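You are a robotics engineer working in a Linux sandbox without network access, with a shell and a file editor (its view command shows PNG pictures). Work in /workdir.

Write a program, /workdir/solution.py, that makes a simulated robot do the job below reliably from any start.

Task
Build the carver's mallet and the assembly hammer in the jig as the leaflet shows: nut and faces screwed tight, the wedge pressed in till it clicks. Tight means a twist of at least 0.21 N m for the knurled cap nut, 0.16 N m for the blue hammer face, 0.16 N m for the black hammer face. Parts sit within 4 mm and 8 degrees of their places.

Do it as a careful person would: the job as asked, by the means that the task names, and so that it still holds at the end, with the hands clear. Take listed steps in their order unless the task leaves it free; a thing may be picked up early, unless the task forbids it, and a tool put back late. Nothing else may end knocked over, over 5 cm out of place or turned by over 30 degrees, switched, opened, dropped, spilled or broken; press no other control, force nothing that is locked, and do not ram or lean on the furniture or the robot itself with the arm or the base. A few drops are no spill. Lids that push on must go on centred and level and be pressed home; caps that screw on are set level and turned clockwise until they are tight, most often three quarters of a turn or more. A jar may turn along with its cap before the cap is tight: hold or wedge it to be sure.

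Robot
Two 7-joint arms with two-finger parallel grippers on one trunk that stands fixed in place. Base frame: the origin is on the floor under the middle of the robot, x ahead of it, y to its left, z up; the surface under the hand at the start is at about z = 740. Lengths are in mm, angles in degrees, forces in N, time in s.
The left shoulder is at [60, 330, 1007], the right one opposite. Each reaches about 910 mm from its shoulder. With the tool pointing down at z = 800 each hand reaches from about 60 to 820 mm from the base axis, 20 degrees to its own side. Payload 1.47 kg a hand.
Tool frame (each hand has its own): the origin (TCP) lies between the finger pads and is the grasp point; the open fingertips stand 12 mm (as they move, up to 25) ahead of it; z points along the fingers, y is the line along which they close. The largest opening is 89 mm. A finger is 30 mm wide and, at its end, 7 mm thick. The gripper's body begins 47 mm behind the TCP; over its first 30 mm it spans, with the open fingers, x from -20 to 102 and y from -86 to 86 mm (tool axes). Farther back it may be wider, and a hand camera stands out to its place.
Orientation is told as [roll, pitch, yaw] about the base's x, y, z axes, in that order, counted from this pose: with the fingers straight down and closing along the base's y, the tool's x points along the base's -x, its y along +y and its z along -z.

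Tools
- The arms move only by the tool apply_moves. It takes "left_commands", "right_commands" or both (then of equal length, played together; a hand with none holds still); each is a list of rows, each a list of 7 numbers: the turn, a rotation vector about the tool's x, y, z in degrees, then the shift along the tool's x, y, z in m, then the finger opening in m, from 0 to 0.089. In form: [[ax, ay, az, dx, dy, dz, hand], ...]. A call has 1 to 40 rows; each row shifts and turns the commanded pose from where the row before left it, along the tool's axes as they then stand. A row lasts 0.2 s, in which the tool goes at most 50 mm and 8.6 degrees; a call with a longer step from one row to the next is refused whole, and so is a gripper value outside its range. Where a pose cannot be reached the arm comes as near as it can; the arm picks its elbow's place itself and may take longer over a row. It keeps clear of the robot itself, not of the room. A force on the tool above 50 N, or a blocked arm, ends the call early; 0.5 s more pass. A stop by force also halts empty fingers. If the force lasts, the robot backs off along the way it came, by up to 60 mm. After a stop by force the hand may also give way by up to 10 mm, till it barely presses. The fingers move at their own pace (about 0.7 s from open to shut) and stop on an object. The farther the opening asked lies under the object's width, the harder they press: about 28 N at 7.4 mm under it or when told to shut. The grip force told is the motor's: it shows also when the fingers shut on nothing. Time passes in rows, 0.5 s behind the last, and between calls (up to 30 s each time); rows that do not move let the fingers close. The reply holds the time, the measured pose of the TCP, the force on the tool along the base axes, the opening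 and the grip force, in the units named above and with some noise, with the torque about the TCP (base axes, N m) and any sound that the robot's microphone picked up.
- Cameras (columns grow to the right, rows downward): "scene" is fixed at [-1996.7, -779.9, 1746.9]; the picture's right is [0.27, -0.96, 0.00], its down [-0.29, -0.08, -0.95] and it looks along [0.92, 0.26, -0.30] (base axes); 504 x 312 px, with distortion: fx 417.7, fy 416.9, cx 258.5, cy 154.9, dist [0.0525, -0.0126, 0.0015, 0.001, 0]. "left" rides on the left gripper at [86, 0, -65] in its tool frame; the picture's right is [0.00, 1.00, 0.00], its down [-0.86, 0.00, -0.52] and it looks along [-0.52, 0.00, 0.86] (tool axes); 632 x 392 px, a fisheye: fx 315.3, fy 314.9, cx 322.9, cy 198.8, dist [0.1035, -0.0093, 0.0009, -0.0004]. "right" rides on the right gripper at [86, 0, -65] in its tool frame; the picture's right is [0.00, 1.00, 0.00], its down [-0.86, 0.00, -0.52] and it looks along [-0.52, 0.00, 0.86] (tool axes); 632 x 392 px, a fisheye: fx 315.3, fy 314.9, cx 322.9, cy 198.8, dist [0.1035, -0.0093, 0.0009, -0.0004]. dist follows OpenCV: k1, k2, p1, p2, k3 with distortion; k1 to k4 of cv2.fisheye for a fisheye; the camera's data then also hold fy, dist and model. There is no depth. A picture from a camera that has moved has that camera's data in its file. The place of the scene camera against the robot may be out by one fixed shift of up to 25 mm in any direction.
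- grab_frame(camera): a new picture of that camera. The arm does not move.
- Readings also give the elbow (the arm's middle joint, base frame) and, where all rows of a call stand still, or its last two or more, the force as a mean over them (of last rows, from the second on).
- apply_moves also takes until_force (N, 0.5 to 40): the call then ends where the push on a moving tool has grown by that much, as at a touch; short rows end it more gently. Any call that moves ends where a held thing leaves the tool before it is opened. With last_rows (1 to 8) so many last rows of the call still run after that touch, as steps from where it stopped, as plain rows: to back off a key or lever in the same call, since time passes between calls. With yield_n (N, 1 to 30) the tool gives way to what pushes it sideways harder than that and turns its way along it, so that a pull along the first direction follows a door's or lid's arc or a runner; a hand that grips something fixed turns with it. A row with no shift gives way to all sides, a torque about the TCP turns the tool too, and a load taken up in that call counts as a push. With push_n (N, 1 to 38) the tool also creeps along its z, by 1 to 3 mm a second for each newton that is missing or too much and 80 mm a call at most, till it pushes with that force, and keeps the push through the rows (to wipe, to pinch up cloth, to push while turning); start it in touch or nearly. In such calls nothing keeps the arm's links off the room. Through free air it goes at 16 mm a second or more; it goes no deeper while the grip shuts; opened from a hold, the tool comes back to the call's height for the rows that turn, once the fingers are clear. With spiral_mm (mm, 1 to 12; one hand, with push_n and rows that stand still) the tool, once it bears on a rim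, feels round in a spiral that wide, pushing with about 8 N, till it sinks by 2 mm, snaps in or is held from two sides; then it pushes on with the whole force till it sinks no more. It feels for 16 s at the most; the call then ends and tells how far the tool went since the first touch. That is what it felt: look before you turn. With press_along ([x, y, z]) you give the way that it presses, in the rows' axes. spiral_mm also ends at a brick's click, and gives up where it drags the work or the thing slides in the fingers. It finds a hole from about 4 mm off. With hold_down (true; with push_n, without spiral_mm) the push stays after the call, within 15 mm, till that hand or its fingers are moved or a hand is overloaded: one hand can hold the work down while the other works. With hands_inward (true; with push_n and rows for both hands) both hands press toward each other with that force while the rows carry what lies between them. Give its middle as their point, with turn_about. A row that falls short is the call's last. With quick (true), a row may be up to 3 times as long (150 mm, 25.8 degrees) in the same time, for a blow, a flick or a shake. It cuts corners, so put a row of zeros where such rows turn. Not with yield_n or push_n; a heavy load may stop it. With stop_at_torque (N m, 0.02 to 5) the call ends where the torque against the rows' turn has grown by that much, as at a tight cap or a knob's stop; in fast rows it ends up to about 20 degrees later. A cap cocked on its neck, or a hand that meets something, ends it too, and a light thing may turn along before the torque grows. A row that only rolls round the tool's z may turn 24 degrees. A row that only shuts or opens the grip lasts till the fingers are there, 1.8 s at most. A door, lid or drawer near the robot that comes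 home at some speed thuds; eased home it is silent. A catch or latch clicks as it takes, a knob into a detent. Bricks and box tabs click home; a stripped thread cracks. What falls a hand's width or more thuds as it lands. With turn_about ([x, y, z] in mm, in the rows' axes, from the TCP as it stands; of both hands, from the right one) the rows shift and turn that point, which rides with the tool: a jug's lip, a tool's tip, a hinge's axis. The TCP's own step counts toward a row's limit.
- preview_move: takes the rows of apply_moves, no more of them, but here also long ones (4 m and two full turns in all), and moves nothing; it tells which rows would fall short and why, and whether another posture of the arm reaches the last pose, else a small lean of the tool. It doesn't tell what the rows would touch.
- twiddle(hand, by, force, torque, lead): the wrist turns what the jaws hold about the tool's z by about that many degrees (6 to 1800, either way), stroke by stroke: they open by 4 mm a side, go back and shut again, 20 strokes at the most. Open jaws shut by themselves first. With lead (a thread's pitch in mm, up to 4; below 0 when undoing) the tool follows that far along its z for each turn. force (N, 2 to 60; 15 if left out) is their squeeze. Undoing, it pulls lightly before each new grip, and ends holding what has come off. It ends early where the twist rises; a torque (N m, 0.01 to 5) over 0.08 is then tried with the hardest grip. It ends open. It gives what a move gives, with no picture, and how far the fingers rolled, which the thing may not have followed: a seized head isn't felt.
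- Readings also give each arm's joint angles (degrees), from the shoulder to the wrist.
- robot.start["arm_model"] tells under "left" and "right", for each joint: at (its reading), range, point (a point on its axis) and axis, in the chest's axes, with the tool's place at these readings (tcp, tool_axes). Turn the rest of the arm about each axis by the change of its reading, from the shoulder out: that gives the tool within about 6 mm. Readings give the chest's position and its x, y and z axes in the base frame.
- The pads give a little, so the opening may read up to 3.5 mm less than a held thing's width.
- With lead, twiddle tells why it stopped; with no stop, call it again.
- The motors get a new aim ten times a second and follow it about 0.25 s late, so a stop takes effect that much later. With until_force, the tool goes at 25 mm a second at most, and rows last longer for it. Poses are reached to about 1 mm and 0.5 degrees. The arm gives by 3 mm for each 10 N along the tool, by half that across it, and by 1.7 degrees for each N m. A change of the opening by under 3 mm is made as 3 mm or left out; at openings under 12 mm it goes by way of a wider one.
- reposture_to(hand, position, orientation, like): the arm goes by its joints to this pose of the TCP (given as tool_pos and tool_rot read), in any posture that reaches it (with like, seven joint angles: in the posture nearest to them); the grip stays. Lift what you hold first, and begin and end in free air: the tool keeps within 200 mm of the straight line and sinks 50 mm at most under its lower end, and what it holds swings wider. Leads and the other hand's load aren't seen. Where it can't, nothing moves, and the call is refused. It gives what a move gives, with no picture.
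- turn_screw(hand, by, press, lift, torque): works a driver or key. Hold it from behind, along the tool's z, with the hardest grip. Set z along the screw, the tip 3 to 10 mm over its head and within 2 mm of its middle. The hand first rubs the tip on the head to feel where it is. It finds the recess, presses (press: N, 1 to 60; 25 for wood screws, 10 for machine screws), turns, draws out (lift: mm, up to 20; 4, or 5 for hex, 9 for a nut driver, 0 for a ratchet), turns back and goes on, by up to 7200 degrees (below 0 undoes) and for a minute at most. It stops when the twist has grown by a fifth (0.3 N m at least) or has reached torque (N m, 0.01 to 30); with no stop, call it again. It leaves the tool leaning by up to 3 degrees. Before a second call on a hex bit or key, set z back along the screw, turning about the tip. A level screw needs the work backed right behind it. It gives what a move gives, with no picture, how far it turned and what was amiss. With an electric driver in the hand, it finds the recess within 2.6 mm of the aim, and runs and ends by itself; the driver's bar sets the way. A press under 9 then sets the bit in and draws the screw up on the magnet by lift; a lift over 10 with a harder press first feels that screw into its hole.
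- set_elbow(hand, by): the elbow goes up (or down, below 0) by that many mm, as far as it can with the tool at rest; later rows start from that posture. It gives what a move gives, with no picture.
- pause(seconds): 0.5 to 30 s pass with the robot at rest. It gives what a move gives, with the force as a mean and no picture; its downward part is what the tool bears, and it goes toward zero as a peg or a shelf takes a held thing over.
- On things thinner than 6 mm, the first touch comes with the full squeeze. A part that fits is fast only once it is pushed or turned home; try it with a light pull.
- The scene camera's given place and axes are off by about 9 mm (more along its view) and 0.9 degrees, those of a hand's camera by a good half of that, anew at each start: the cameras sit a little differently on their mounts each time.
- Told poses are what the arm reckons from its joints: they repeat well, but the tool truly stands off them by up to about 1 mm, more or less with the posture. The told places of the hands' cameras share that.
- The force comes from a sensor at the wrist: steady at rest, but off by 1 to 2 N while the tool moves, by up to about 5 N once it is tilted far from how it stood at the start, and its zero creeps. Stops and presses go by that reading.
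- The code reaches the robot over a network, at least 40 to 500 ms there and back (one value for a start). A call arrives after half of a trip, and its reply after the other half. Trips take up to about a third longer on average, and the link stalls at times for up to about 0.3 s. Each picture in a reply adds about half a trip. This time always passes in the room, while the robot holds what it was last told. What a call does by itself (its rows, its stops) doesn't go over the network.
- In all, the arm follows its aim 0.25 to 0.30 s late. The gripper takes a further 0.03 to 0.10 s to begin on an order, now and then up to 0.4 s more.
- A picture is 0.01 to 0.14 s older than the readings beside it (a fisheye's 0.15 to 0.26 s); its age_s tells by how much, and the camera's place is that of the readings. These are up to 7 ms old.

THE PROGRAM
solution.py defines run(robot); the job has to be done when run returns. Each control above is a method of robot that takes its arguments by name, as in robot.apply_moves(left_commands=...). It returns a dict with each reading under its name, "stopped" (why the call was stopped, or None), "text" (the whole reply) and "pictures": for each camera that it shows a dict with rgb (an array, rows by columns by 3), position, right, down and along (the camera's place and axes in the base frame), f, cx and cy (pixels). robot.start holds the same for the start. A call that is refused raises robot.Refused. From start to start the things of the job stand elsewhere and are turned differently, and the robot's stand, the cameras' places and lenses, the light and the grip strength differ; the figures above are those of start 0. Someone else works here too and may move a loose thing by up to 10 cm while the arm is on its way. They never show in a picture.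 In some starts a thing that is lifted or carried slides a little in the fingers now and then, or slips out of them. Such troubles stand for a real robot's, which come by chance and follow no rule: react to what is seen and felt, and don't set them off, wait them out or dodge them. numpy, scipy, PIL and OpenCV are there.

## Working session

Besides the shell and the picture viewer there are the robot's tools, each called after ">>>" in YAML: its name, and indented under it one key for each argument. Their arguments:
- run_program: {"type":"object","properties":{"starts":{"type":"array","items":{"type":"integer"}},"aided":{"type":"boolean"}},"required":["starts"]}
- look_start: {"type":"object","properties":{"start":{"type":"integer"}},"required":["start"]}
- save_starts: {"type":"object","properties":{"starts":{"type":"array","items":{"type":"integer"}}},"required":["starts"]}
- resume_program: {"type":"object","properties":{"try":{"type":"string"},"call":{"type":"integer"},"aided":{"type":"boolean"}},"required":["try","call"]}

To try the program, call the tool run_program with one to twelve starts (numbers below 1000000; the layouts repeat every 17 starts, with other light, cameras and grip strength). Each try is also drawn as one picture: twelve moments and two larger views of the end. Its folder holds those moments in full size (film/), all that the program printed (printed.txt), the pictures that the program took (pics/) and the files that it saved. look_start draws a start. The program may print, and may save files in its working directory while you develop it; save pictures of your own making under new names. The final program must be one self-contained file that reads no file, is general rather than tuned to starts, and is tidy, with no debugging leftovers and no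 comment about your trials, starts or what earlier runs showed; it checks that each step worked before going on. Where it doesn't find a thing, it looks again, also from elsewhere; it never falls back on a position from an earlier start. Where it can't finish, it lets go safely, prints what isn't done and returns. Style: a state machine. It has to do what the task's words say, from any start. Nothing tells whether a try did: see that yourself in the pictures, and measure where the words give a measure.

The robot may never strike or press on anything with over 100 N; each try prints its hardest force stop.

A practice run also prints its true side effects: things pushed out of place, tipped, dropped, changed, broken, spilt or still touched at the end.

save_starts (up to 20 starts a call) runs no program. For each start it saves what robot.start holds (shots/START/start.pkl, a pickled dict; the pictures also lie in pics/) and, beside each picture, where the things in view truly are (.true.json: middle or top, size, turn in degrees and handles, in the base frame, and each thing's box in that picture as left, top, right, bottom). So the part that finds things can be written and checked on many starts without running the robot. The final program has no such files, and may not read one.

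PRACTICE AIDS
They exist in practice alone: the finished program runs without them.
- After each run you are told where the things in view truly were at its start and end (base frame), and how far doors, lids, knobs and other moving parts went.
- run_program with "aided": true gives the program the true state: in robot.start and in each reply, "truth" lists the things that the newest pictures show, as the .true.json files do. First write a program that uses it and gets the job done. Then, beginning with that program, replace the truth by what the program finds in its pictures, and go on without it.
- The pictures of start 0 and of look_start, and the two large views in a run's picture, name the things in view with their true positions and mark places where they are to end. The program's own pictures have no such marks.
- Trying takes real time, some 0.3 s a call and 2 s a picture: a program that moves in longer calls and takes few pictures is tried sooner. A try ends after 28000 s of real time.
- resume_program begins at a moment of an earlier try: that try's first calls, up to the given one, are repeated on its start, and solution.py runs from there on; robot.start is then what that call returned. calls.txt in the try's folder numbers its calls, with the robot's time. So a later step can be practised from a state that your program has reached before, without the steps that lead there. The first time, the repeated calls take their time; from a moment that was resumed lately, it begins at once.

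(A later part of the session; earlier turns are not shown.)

```bash
cd /workdir && wc -l src/*.py
```

```text
  101 src/00_base.py
  142 src/10_shape.py
  137 src/15_parts.py
  181 src/20_view.py
  100 src/30_kin.py
   72 src/40_room.py
  225 src/50_arm.py
   72 src/55_spanner.py
  157 src/60_things.py
  153 src/65_find.py
  211 src/70_bench.py
  347 src/80_job.py
 1898 total
```

```bash
cd /workdir && cat src/00_base.py src/10_shape.py src/15_parts.py src/20_view.py
```

```text
"""Builds the carver's mallet and the assembly hammer in their jig.

Lengths are mm, angles degrees, forces N. A pose is a 4 x 4 matrix.
"""
import itertools
import re
from collections import Counter
from dataclasses import dataclass, replace
from functools import cache, cached_property

import cv2
import numpy as np
from scipy.sparse.csgraph import shortest_path
from scipy.spatial.distance import cdist
from scipy.spatial.transform import Rotation

HANDS = ("left", "right")
X, Y, Z = np.eye(3)
CORNERS = np.array(list(itertools.product((-1, 1), repeat=3)))


# ---------------------------------------------------------------- geometry

def shift(x=0.0, y=0.0, z=0.0):
    pose = np.eye(4)
    pose[:3, 3] = x, y, z
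    return pose


def turn(axis, angle=1.0):
    pose = np.eye(4)
    pose[:3, :3] = cv2.Rodrigues(np.radians(angle) * np.asarray(axis, float))[0]
    return pose


def nudge(step):
    """The pose of three shifts and a rotation vector."""
    pose = turn(step[3:6])
    pose[:3, 3] = step[:3]
    return pose


def rotvec(pose):
    return Rotation.from_matrix(pose[:3, :3]).as_rotvec(degrees=True)


def inverse(pose):
    out = np.eye(4)
    out[:3, :3] = pose[:3, :3].T
    out[:3, 3] = -pose[:3, 3] @ pose[:3, :3]
    return out


def carry(pose, points):
    return np.asarray(points) @ pose[:3, :3].T + pose[:3, 3]


def place(pose):
    return pose[:3, 3].copy()


def moved(pose, offset):
    return shift(*offset) @ pose


def length(vectors):
    return np.linalg.norm(vectors, axis=-1)


def unit(vectors):
    return vectors / np.maximum(length(vectors), 1e-9)[..., None]


def dot(a, b):
    return np.sum(a * b, axis=-1)


def heading(vector):
    return np.degrees(np.arctan2(vector[1], vector[0]))


def angle_between(a, b):
    return np.degrees(np.arccos(np.clip(dot(unit(a), unit(b)), -1, 1)))


def blend(a, b, share):
    """The pose that lies this share of the straight way from a to b."""
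    pose = a @ turn(rotvec(inverse(a) @ b), share)
    pose[:3, 3] += share * (place(b) - place(a))
    return pose


POINTING_DOWN = turn(Y, 180)


def read_pose(reply, hand):
    pose = shift(*reply[hand + "_tool_pos"])
    pose[:3, :3] = Rotation.from_euler("xyz", reply[hand + "_tool_rot"], degrees=True).as_matrix()
    return pose @ POINTING_DOWN


# ------------------------------------------------------------------ shapes

def oval(a, b, power, count):
    """Points and outward normals round a superellipse."""
    phi = np.arange(count) * 2 * np.pi / count
    way = np.stack([np.cos(phi), np.sin(phi)], axis=1)
    way /= (np.sum(abs(way) ** power, axis=1) ** (1 / power))[:, None]
    normal = unit(np.sign(way) * abs(way) ** (power - 1) / (a, b))
    return np.c_[way * (a, b), np.zeros(count)], np.c_[normal, np.zeros(count)]


class Shape:
    """A rigid thing: the edges that a camera sees of it and the room that it fills."""

    RAY_STEPS = np.r_[1.5:12:1.5, 12:60:3, 60:140:5]

    def __init__(self, spacing=2.0):
        self.spacing = spacing
        self.edges = np.zeros((0, 13))
        self.skins = []
        self.solids = []
        self.hollows = []
        self.bulk = []

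    def add_edge(self, points, tangents, normal_a, normal_b, rounding=0.0):
        columns = np.broadcast_arrays(points, tangents, normal_a, normal_b)
        self.edges = np.r_[self.edges, np.c_[np.hstack(columns), np.full(len(points), rounding)]]

    def add_line(self, start, end, normal_a=Z, normal_b=Z, rounding=0.0):
        start, way = np.asarray(start, float), np.subtract(end, start)
        count = max(2, int(length(way) / self.spacing))
        shares = (np.arange(count)[:, None] + 0.8) / (count + 0.6)
        self.add_edge(start + shares * way, unit(way), normal_a, normal_b, rounding)

    def add_rim(self, centre, a, b, facing, side, power=2, rounding=0.0):
        """An oval edge. Facing: 1 up, -1 down, 0 painted on a wall. Side: 1 outer, -1 bore, 0 painted on a face."""
        points, out = oval(a, b, power, max(16, int(np.pi * (a + b) / self.spacing)))
        flat, wall = facing * Z, side * out
        self.add_edge(points + centre, np.cross(Z, out), flat if facing else wall, wall if side else flat, rounding)

    def add_loft(self, sections, power=2, pose=np.eye(4), hollow=False):
        """A body through oval sections (z, half width in x, half width in y)."""
        z, a, b = np.array(sections, float).T
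        back = inverse(pose)

        def depth(points):
            p = carry(back, points)
            half_x, half_y = np.interp(p[..., 2], z, a), np.interp(p[..., 2], z, b)
            x, y = abs(p[..., 0]) + 1e-6, abs(p[..., 1]) + 1e-6
            share = ((x / half_x) ** power + (y / half_y) ** power) ** (1 / power)
            return np.minimum(np.hypot(x, y) * (1 / share - 1), np.minimum(p[..., 2] - z[0], z[-1] - p[..., 2]))

        (self.hollows if hollow else self.solids).append(depth)
        if not hollow:
            half = max(a), max(b), (z[-1] - z[0]) / 2
            self.bulk.append((pose @ shift(z=z[0] + half[2]), half, min(half[:2])))
            levels = np.linspace(z[0] + 1, z[-1] - 1, max(2, int((z[-1] - z[0]) / self.spacing)))
            grid = np.array([oval(np.interp(h, z, a), np.interp(h, z, b), power, 48)[0] + h * Z for h in levels])
            grid = carry(pose, grid)
            around = np.roll(grid, -1, axis=1) - np.roll(grid, 1, axis=1)
            self.skins.append((grid, unit(np.cross(around, np.gradient(grid, axis=0)))))

    def add_turned(self, profile, pose=np.eye(4), hollow=False):
        self.add_loft([(z, radius, radius) for z, radius in profile], 2, pose, hollow)

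    def add_box(self, low, high, rounding=0.0, edges=True):
        middle, half = np.add(low, high) / 2, np.subtract(high, low) / 2
        self.solids.append(lambda points: np.min(half - abs(points - middle), axis=-1))
        self.bulk.append((shift(*middle), half, 0.0))
        if edges:
            for (along, u, v), s, t in itertools.product(((X, Y, Z), (Y, Z, X), (Z, X, Y)), (-1, 1), (-1, 1)):
                centre = middle + (s * u + t * v) * half
                self.add_line(centre - along * half, centre + along * half, s * u, t * v, rounding)

    def depth(self, points):
        """About how far the points lie inside the thing; below zero outside."""
        inside = np.max([solid(points) for solid in self.solids], axis=0)
        for hollow in self.hollows:
            inside = np.minimum(inside, -hollow(points))
        return inside

    def hides(self, points, eye, margin):
        rays = points[:, None] + unit(eye - points)[:, None] * self.RAY_STEPS[:, None]
        return np.max(self.depth(rays), axis=1) > -margin

    def corners(self):
        return np.concatenate([carry(centre, CORNERS * half) for centre, half, _ in self.bulk])

    def screens(self, points, eye):
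        """Which of the points, however far off, lie behind the thing."""
        corners, rays = self.corners(), points - eye + 1e-9
        crossings = np.sort([(corners.min(axis=0) - 1 - eye) / rays, (corners.max(axis=0) + 1 - eye) / rays], axis=0)
        enter = np.maximum(crossings[0].max(axis=1), 0)
        leave = np.minimum(crossings[1].min(axis=1), 1 - 2 / length(rays))
        behind = enter < leave
        samples = eye + rays[behind] * np.linspace(enter[behind], leave[behind], 24)[..., None]
        behind[behind] = np.max(self.depth(samples), axis=0) > -0.5
        return behind

    def outline(self, eye):
        """Points, tangents and weights of the edges that are seen from there."""
        points, tangents, normal_a, normal_b, rounding = np.hsplit(self.edges, [3, 6, 9, 12])
        sight = unit(eye - points)
        front_a, front_b = dot(normal_a, sight), dot(normal_b, sight)
        painted = dot(normal_a, normal_b) > 0.99
        crease = (front_a > 0) & (front_b > 0)
        corner = normal_a + normal_b
        grazing = unit(np.cross(tangents, sight))
        grazing *= np.sign(dot(grazing, corner))[:, None]
        points = points + rounding * (np.where(crease[:, None], unit(corner), grazing) - corner)
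        seen = np.maximum(front_a, front_b) > np.where(painted, 0.25, 0.0)
        found = [(points[seen], tangents[seen], np.where(crease & ~painted, 0.3, 1.0)[seen])]
        for grid, normals in self.skins:
            front = dot(normals, eye - grid)
            i, j = np.nonzero(front * np.roll(front, -1, axis=1) < 0)
            k = (j + 1) % grid.shape[1]
            share = (front[i, j] / (front[i, j] - front[i, k]))[:, None]
            limb = grid[i, j] * (1 - share) + grid[i, k] * share
            normal = normals[i, j] * (1 - share) + normals[i, k] * share
            found.append((limb, unit(np.cross(normal, eye - limb)), np.ones(len(limb))))
        points, tangents, weights = (np.concatenate(column) for column in zip(*found))
        seen = ~self.hides(points, eye, -0.35 - 1.5 * np.clip(self.depth(points), 0, 1.2))
        return points[seen], tangents[seen], weights[seen]


@dataclass
class Cluster:
    """Shapes that are joined, each with its pose."""
    members: list

    def outline(self, eye):
        found = []
        for shape, pose in self.members:
            points, tangents, weights = shape.outline(carry(inverse(pose), eye))
            points, seen = carry(pose, points), np.ones(len(points), bool)
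            for other, at in self.members:
                if other is not shape:
                    seen &= ~other.screens(carry(inverse(at), points), carry(inverse(at), eye))
            found.append((points[seen], tangents[seen] @ pose[:3, :3].T, weights[seen]))
        return [np.concatenate(column) for column in zip(*found)]


# ------------------------------------------------------------------- parts
# A part's z is its axis in the assembly and starts at the side that goes on first.
# Oval parts are wide along y. The jig's x points away from the robot.

PLATE_TOP, SOCKET_TOP = 10.3, 52.3
MALLET_SOCKET, HAMMER_SOCKET = (50.0, 70.3), (-45.8, -70.2)
MALLET_SHOULDER, SPINDLE_END, MALLET_END = 118.0, 222.0, 235.0
HAMMER_SHOULDER, HAMMER_END = 180.5, 237.0
HEAD_AXIS, HEAD_END, STUD_END = 22.0, 45.0, 54.0
BLADE = 19.0


def jig_shape():
    shape = Shape(3.0)
    shape.add_box((-100.3, -115.3, 0), (100.3, 115.3, PLATE_TOP), 0.3)
    shape.edges = shape.edges[shape.edges[:, 2] > PLATE_TOP - 0.01]
    for x, y in itertools.product((-91.7, 91.7), (-106.6, 106.6)):
        shape.add_rim((x, y, PLATE_TOP + 0.3), 4.2, 4.2, 1, 0)
    card = PLATE_TOP + 0.8
    for x in (-80.5, -20.0):
        shape.add_line((x, 101.4, card), (x, -29.2, card))
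    for y in (101.4, 60.5, 42.6, 32.2, 14.4, 4.2, -29.2):
        shape.add_line((-73, y, card), (-27, y, card))
    for (x, y), a, b, power in ((MALLET_SOCKET, 16.7, 16.7, 2), (HAMMER_SOCKET, 12.3, 16.8, 2.9)):
        shape.add_turned([(PLATE_TOP, 31.6), (SOCKET_TOP, 31.6)], shift(x, y))
        shape.add_loft([(PLATE_TOP, a, b), (SOCKET_TOP + 5, a, b)], power, shift(x, y), hollow=True)
        shape.add_rim((x, y, SOCKET_TOP), 31.6, 31.6, 1, 1)
        shape.add_rim((x, y, SOCKET_TOP), a, b, 1, 0, power)
    return shape


def mallet_handle_shape():
    shape = Shape(2.5)
    shape.add_turned([(0, 13.5), (3, 15.9), (40, 16.1), (60, 15.6), (85, 13.5), (102, 13.3), (115, 15.9),
                      (MALLET_SHOULDER, 15.9)])
    shape.add_turned([(MALLET_SHOULDER, 9), (217.6, 9), (SPINDLE_END, 4.5)])
    shape.add_turned([(SPINDLE_END, 3.3), (MALLET_END, 3.3)])
    shape.add_rim(0 * Z, 15.9, 15.9, -1, 1, rounding=4.0)
    shape.add_rim(MALLET_SHOULDER * Z, 15.9, 15.9, 1, 1)
    shape.add_rim(217.6 * Z, 9, 9, 1, 1)
    shape.add_rim(MALLET_END * Z, 3.3, 3.3, 1, 1)
    return shape


def hammer_handle_shape():
    shape = Shape(2.5)
    shape.add_loft([(0, 11.7, 16.1), (45, 11.7, 16.1), (90, 10.2, 14.5), (130, 9.3, 12), (155, 9.3, 12.2),
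                    (175, 11.7, 15.6), (HAMMER_SHOULDER, 11.7, 15.6)], 2.8)
    shape.add_loft([(HAMMER_SHOULDER, 8.6, 11.9), (HAMMER_END, 8.6, 11.9)], 2.8)
    shape.add_rim(0 * Z, 11.7, 16.1, -1, 1, 2.8, 3.4)
    shape.add_rim(HAMMER_SHOULDER * Z, 11.7, 15.6, 1, 1, 2.8)
    shape.add_rim(HAMMER_END * Z, 8.6, 11.9, 1, 1, 2.8, 2.5)
    return shape


def ring_shape(height, top, bottom, bore=(9.6, 9.6), power=2, rounding=0.0):
    shape = Shape(1.8)
    shape.add_loft([(0, *bottom), (height, *top)], power)
    shape.add_loft([(-5, *bore), (height + 5, *bore)], power, hollow=True)
    for z, facing, outer in ((0, -1, bottom), (height, 1, top)):
        shape.add_rim(z * Z, *outer, facing, 1, power, rounding)
        shape.add_rim(z * Z, *bore, facing, -1, power, rounding)
    return shape


def nut_shape():
    shape = Shape(1.5)
    shape.add_turned([(0, 15.8), (13.4, 15.8), (16.2, 14), (18.4, 8), (19.8, 1)])
    shape.add_rim(0 * Z, 15.8, 15.8, -1, 1)
    shape.add_rim(13.4 * Z, 15.8, 15.8, 1, 0)
    return shape


def face_shape():
    shape = Shape()
    shape.add_turned([(0, 22.9), (21.5, 22.9), (24, 20.5)])
    shape.add_rim(0 * Z, 22.9, 22.9, -1, 1, rounding=0.6)
    shape.add_rim(24 * Z, 22.9, 22.9, 1, 1, rounding=4.0)
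    return shape


def wedge_shape():
    shape = Shape(1.2)
    shape.add_box((-6.9, -15.9, BLADE), (6.9, 15.9, 33), 1.4)
    shape.add_box((-0.5, -9.6, 0), (0.5, 9.6, BLADE + 4))
    return shape


def head_shape():
    shape = Shape()
    barrel = [(-HEAD_END, 22.8), (-22, 25), (0, 25.3), (22, 25), (HEAD_END, 22.8)]
    for end in (-1, 1):
        shape.add_rim(end * HEAD_END * Z, 22.8, 22.8, end, 1, rounding=3.0)
        shape.add_rim(end * STUD_END * Z, 3.1, 3.1, end, 1)
        shape.add_rim(end * 32.9 * Z, 23.8, 23.8, 0, 1)
        shape.add_rim(end * 40.2 * Z, 23.2, 23.2, 0, 1)
    lying = shift(z=HEAD_AXIS) @ turn(X, 90)
    shape.edges[:, :12] = (shape.edges[:, :12].reshape(-1, 4, 3) @ lying[:3, :3].T).reshape(-1, 12)
    shape.edges[:, 2] = np.clip(shape.edges[:, 2] + HEAD_AXIS, 0, 2 * HEAD_AXIS)
    shape.add_turned(barrel, lying)
    shape.add_turned([(-STUD_END, 3.1), (STUD_END, 3.1)], lying)
    shape.hollows.append(lambda points: abs(points[..., 2] - HEAD_AXIS) - HEAD_AXIS)
    skin = shape.skins[0][0]
    skin[..., 2] = np.clip(skin[..., 2], 0, 2 * HEAD_AXIS)
    for z, facing in ((0, -1), (2 * HEAD_AXIS, 1)):
        shape.add_rim(z * Z, 9.0, 12.4, facing, 0, 2.9)
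    return shape


def block_shape():
    shape = Shape(3.0)
    shape.add_box((-25, -30, 0), (25, 30, 25), 0.5)
    for x in (-3, 3):
        shape.add_line((x, -30, 25), (x, 30, 25))
    return shape


def leaflet_shape():
    """A board that leans back over its prop, from the middle of its lower edge."""
    shape = Shape(8.0)
    leaning = shift(z=4.5) @ turn(Y, 30)
    shape.add_box((0, -212, 0), (60, 212, 3), edges=False)
    shape.bulk.append((leaning @ shift(50, 0, 152), np.array([50, 214, 154]), 0.0))
    for start, end in (((0, -212, 0), (0, 212, 0)), ((0, -212, 0), (0, -212, 280)), ((0, 212, 0), (0, 212, 280))):
        shape.add_line(carry(leaning, start), carry(leaning, end))
    return shape


def rest_shape():
    """The wooden rest under a handle, from the table under the handle's butt, along x."""
    shape = Shape()
    shape.add_box((10, -27, 0), (205, 27, 10), edges=False)
    for start, end in ((18, 36), (173, 200)):
        shape.add_box((start, -26, 0), (end, 26, 28), edges=False)
    return shape


# ----------------------------------------------------------------- cameras

def fingertip(opening):
    """How far the fingertips stand ahead of the TCP: they swing on 55 mm links."""
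    return np.sqrt(55.0 ** 2 - (opening / 2 - 8.9) ** 2) - 30.0


def finger_shape(opening):
    shape, tip = Shape(), fingertip(opening)
    for side in (-1, 1):
        for inner, outer, front, back in ((0, 8, 0, 25), (0, 16, 25, 45), (-6, 42, 45, 70)):
            near, far = sorted((side * (opening / 2 + inner), side * (opening / 2 + outer)))
            shape.add_box((-15.5, near, tip - back), (15.5, far, tip - front), edges=False)
    return shape


class Camera:
    """A hand's fisheye, with corrections to the mount and lens that the robot tells."""

    DOUBT = np.array([4, 4, 4, 0.6, 0.6, 0.6, 1.0, 1.0, 1.0])

    def __init__(self, picture, tool):
        told = shift(*picture["position"])
        axes = np.array([picture["right"], picture["down"], picture["along"]]).T
        told[:3, :3] = Rotation.from_matrix(axes).as_matrix()
        self.told_mount = inverse(tool) @ told
        self.focal = np.array([picture["f"], picture["fy"]])
        self.centre = np.array([picture["cx"], picture["cy"]])
        self.distortion = np.r_[1.0, picture["dist"]][::-1]
        self.correction = np.zeros(len(self.DOUBT))

    @property
    def mount(self):
        return self.told_mount @ nudge(self.correction)

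    def pixels(self, points):
        radius = np.hypot(points[..., 0], points[..., 1]) + 1e-9
        theta = np.arctan2(radius, points[..., 2])
        scale = theta * np.polyval(self.distortion, np.minimum(theta, 1.5) ** 2) / radius
        focal, centre = self.focal + self.correction[6], self.centre + self.correction[7:9]
        return points[..., :2] * scale[..., None] * focal + centre


def sample(image, pixels, outside=0):
    flat = pixels.reshape(len(pixels), -1, 2).astype(np.float32)
    values = cv2.remap(image, flat, None, cv2.INTER_LINEAR, borderValue=[outside] * 4)
    return values.reshape(pixels.shape[:-1] + image.shape[2:])


class View:
    """One picture of a hand's camera, taken at rest."""

    def __init__(self, camera, rgb, tool, opening):
        self.camera, self.tool = camera, tool
        self.rgb = cv2.GaussianBlur(np.asarray(rgb, np.float32), (0, 0), 0.7)
        self.noise = 0.3 + np.median(length(np.diff(self.rgb, axis=1)))
        self.fingers = finger_shape(opening)

    @cached_property
    def tints(self):
        """Brightness, redness and blueness of each pixel, less those of the mat, the least red wide area."""
        red, green, blue = np.log(self.rgb + 12).transpose(2, 0, 1)
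        tints = np.dstack([(red + green + blue) / 3, red - green, blue - green])
        some = tints[::3, ::3].reshape(-1, 3)
        return tints - np.median(some[abs(some[:, 1] - np.percentile(some[:, 1], 14)) < 0.05], axis=0)

    @property
    def pose(self):
        return self.tool @ self.camera.mount

    def pixels(self, points):
        return self.camera.pixels(carry(inverse(self.pose), points))

    def window(self, others):
        """A mask of the pixels that lie clear of the fingers and of the other (shape, pose)."""
        mask = np.zeros(self.rgb.shape[:2], np.uint8)
        mask[5:-5, 5:-5] = 1
        for shape, pose in [(self.fingers, self.tool), *others]:
            for centre, half, _ in shape.bulk:
                corners = self.pixels(carry(pose @ centre, CORNERS * np.add(half, 3)))
                cv2.fillConvexPoly(mask, cv2.convexHull(corners.astype(np.int32)), 0)
        return mask

    def shows(self, points, others=()):
        """Which points lie in the picture, with neither the fingers nor the other (shape, pose) before them."""
        pixels, eye = self.pixels(points), place(self.pose)
        seen = np.all((pixels > 4) & (pixels < np.array(self.rgb.shape[1::-1]) - 5), axis=-1)
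        for shape, pose in [(self.fingers, self.tool), *others]:
            back = inverse(pose)
            seen[seen] = ~shape.screens(carry(back, points[seen]), carry(back, eye))
        return seen

    def trace(self, shape, pose, others=()):
        """The visible outline of a shape: its points, their pixels, the normals there, and weights."""
        points, tangents, weights = shape.outline(place(inverse(pose) @ self.pose))
        seen = self.shows(carry(pose, points), others)
        points, tangents = points[seen], tangents[seen]
        pixels = self.pixels(carry(pose, points))
        way = unit(self.pixels(carry(pose, points + 0.1 * tangents)) - pixels)
        return points, pixels, way[:, ::-1] * (1, -1), weights[seen]

    def nearest_edges(self, pixels, normals, reach):
        """For each pixel the distance along its normal to the likeliest edge, and how clear that is."""
        steps = np.arange(-np.ceil(reach) - 1.5, np.ceil(reach) + 1.6, 0.5)
        line = pixels[:, None] + steps[:, None] * normals[:, None]
        aside = (normals[:, ::-1] * (1, -1))[:, None]
        before, middle, after = (sample(self.rgb, line + k * aside) for k in (-1.3, 0, 1.3))
        colour = (before + middle + after) / 3
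        slope = length(colour[:, 2:] - colour[:, :-2])
        askew = length(after - before)[:, 2:-2] / 2.6
        left, top, right, steps = slope[:, :-2], slope[:, 1:-1], slope[:, 2:], steps[2:-2]
        peak = (top >= left) & (top > right) & (top > 1.5 * askew)
        clear = peak * np.clip(top / self.noise - 1.0, 0, None)
        best = np.argmax(np.sqrt(clear) * np.exp(-(steps / reach) ** 2), axis=1)
        left, top, right, clear = (a[np.arange(len(best)), best] for a in (left, top, right, clear))
        offsets = steps[best] + 0.25 * (left - right) / np.minimum(left - 2 * top + right, -1e-6)
        return np.where(clear > 0, offsets, 0.0), clear / (clear + 1.0)


@dataclass
class Match:
    """Outline points of a shape and the picture's edges that they belong on."""
    view: View
    points: np.ndarray
    targets: np.ndarray
    normals: np.ndarray
    weights: np.ndarray
    clear: np.ndarray

    def gaps(self, pose):
        return dot(self.view.pixels(carry(pose, self.points)) - self.targets, self.normals)

    def support(self, pose):
        return np.sum(self.weights * np.minimum(2 * self.clear, 1) * np.exp(-(self.gaps(pose) / 1.3) ** 2))


def match_outline(view, shape, pose, reach, others=()):
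    points, pixels, normals, weights = view.trace(shape, pose, others)
    if len(points) < 8:
        return None
    offsets, clear = view.nearest_edges(pixels, normals, reach)
    return Match(view, points, pixels + offsets[:, None] * normals, normals, weights, clear)


def fit(views, shape, pose, doubt, reaches=(5, 3, 2), others=(), frame=None, cameras=(), settled=None):
    """Moves a shape, and corrects the given cameras, till its outline lies on the pictures' edges.

    Doubt: how far it may shift along and turn about the axes of the frame. Settled: matches known beforehand.
    Returns the pose and the share of the outline that the pictures bear out.
    """
    frame = shift(*place(pose)) if frame is None else frame
    start = inverse(frame) @ pose
    doubt = np.concatenate([doubt] + [camera.DOUBT for camera in cameras])
    state = np.concatenate([np.zeros(6)] + [camera.correction for camera in cameras])
    free = np.flatnonzero(doubt)

    def adopt(values):
        for camera, correction in zip(cameras, values[6:].reshape(-1, len(Camera.DOUBT))):
            camera.correction = correction.copy()
        return frame @ nudge(values) @ start

    def gaps(values):
        trial = adopt(values)
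        return np.concatenate([match.gaps(trial) for match in matches])

    for reach in reaches:
        matches = settled or list(filter(None, (match_outline(view, shape, pose, reach, others) for view in views)))
        if not matches:
            return pose, 0.0
        now = gaps(state)
        slopes = np.array([gaps(state + 0.01 * way) - now for way in np.eye(len(state))[free]]).T / 0.01
        trust, step = np.concatenate([match.weights * match.clear for match in matches]), np.zeros(len(free))
        for scale in (reach, reach / 2, reach / 3):
            weighted = slopes.T * trust / (1 + ((now + slopes @ step) / scale) ** 2)
            step = -np.linalg.solve(weighted @ slopes + np.diag(doubt[free] ** -2.0),
                                    weighted @ now + state[free] / doubt[free] ** 2)
        state[free] += step
        pose = adopt(state)
    return pose, sum(match.support(pose) for match in matches) / sum(match.weights.sum() for match in matches)
```

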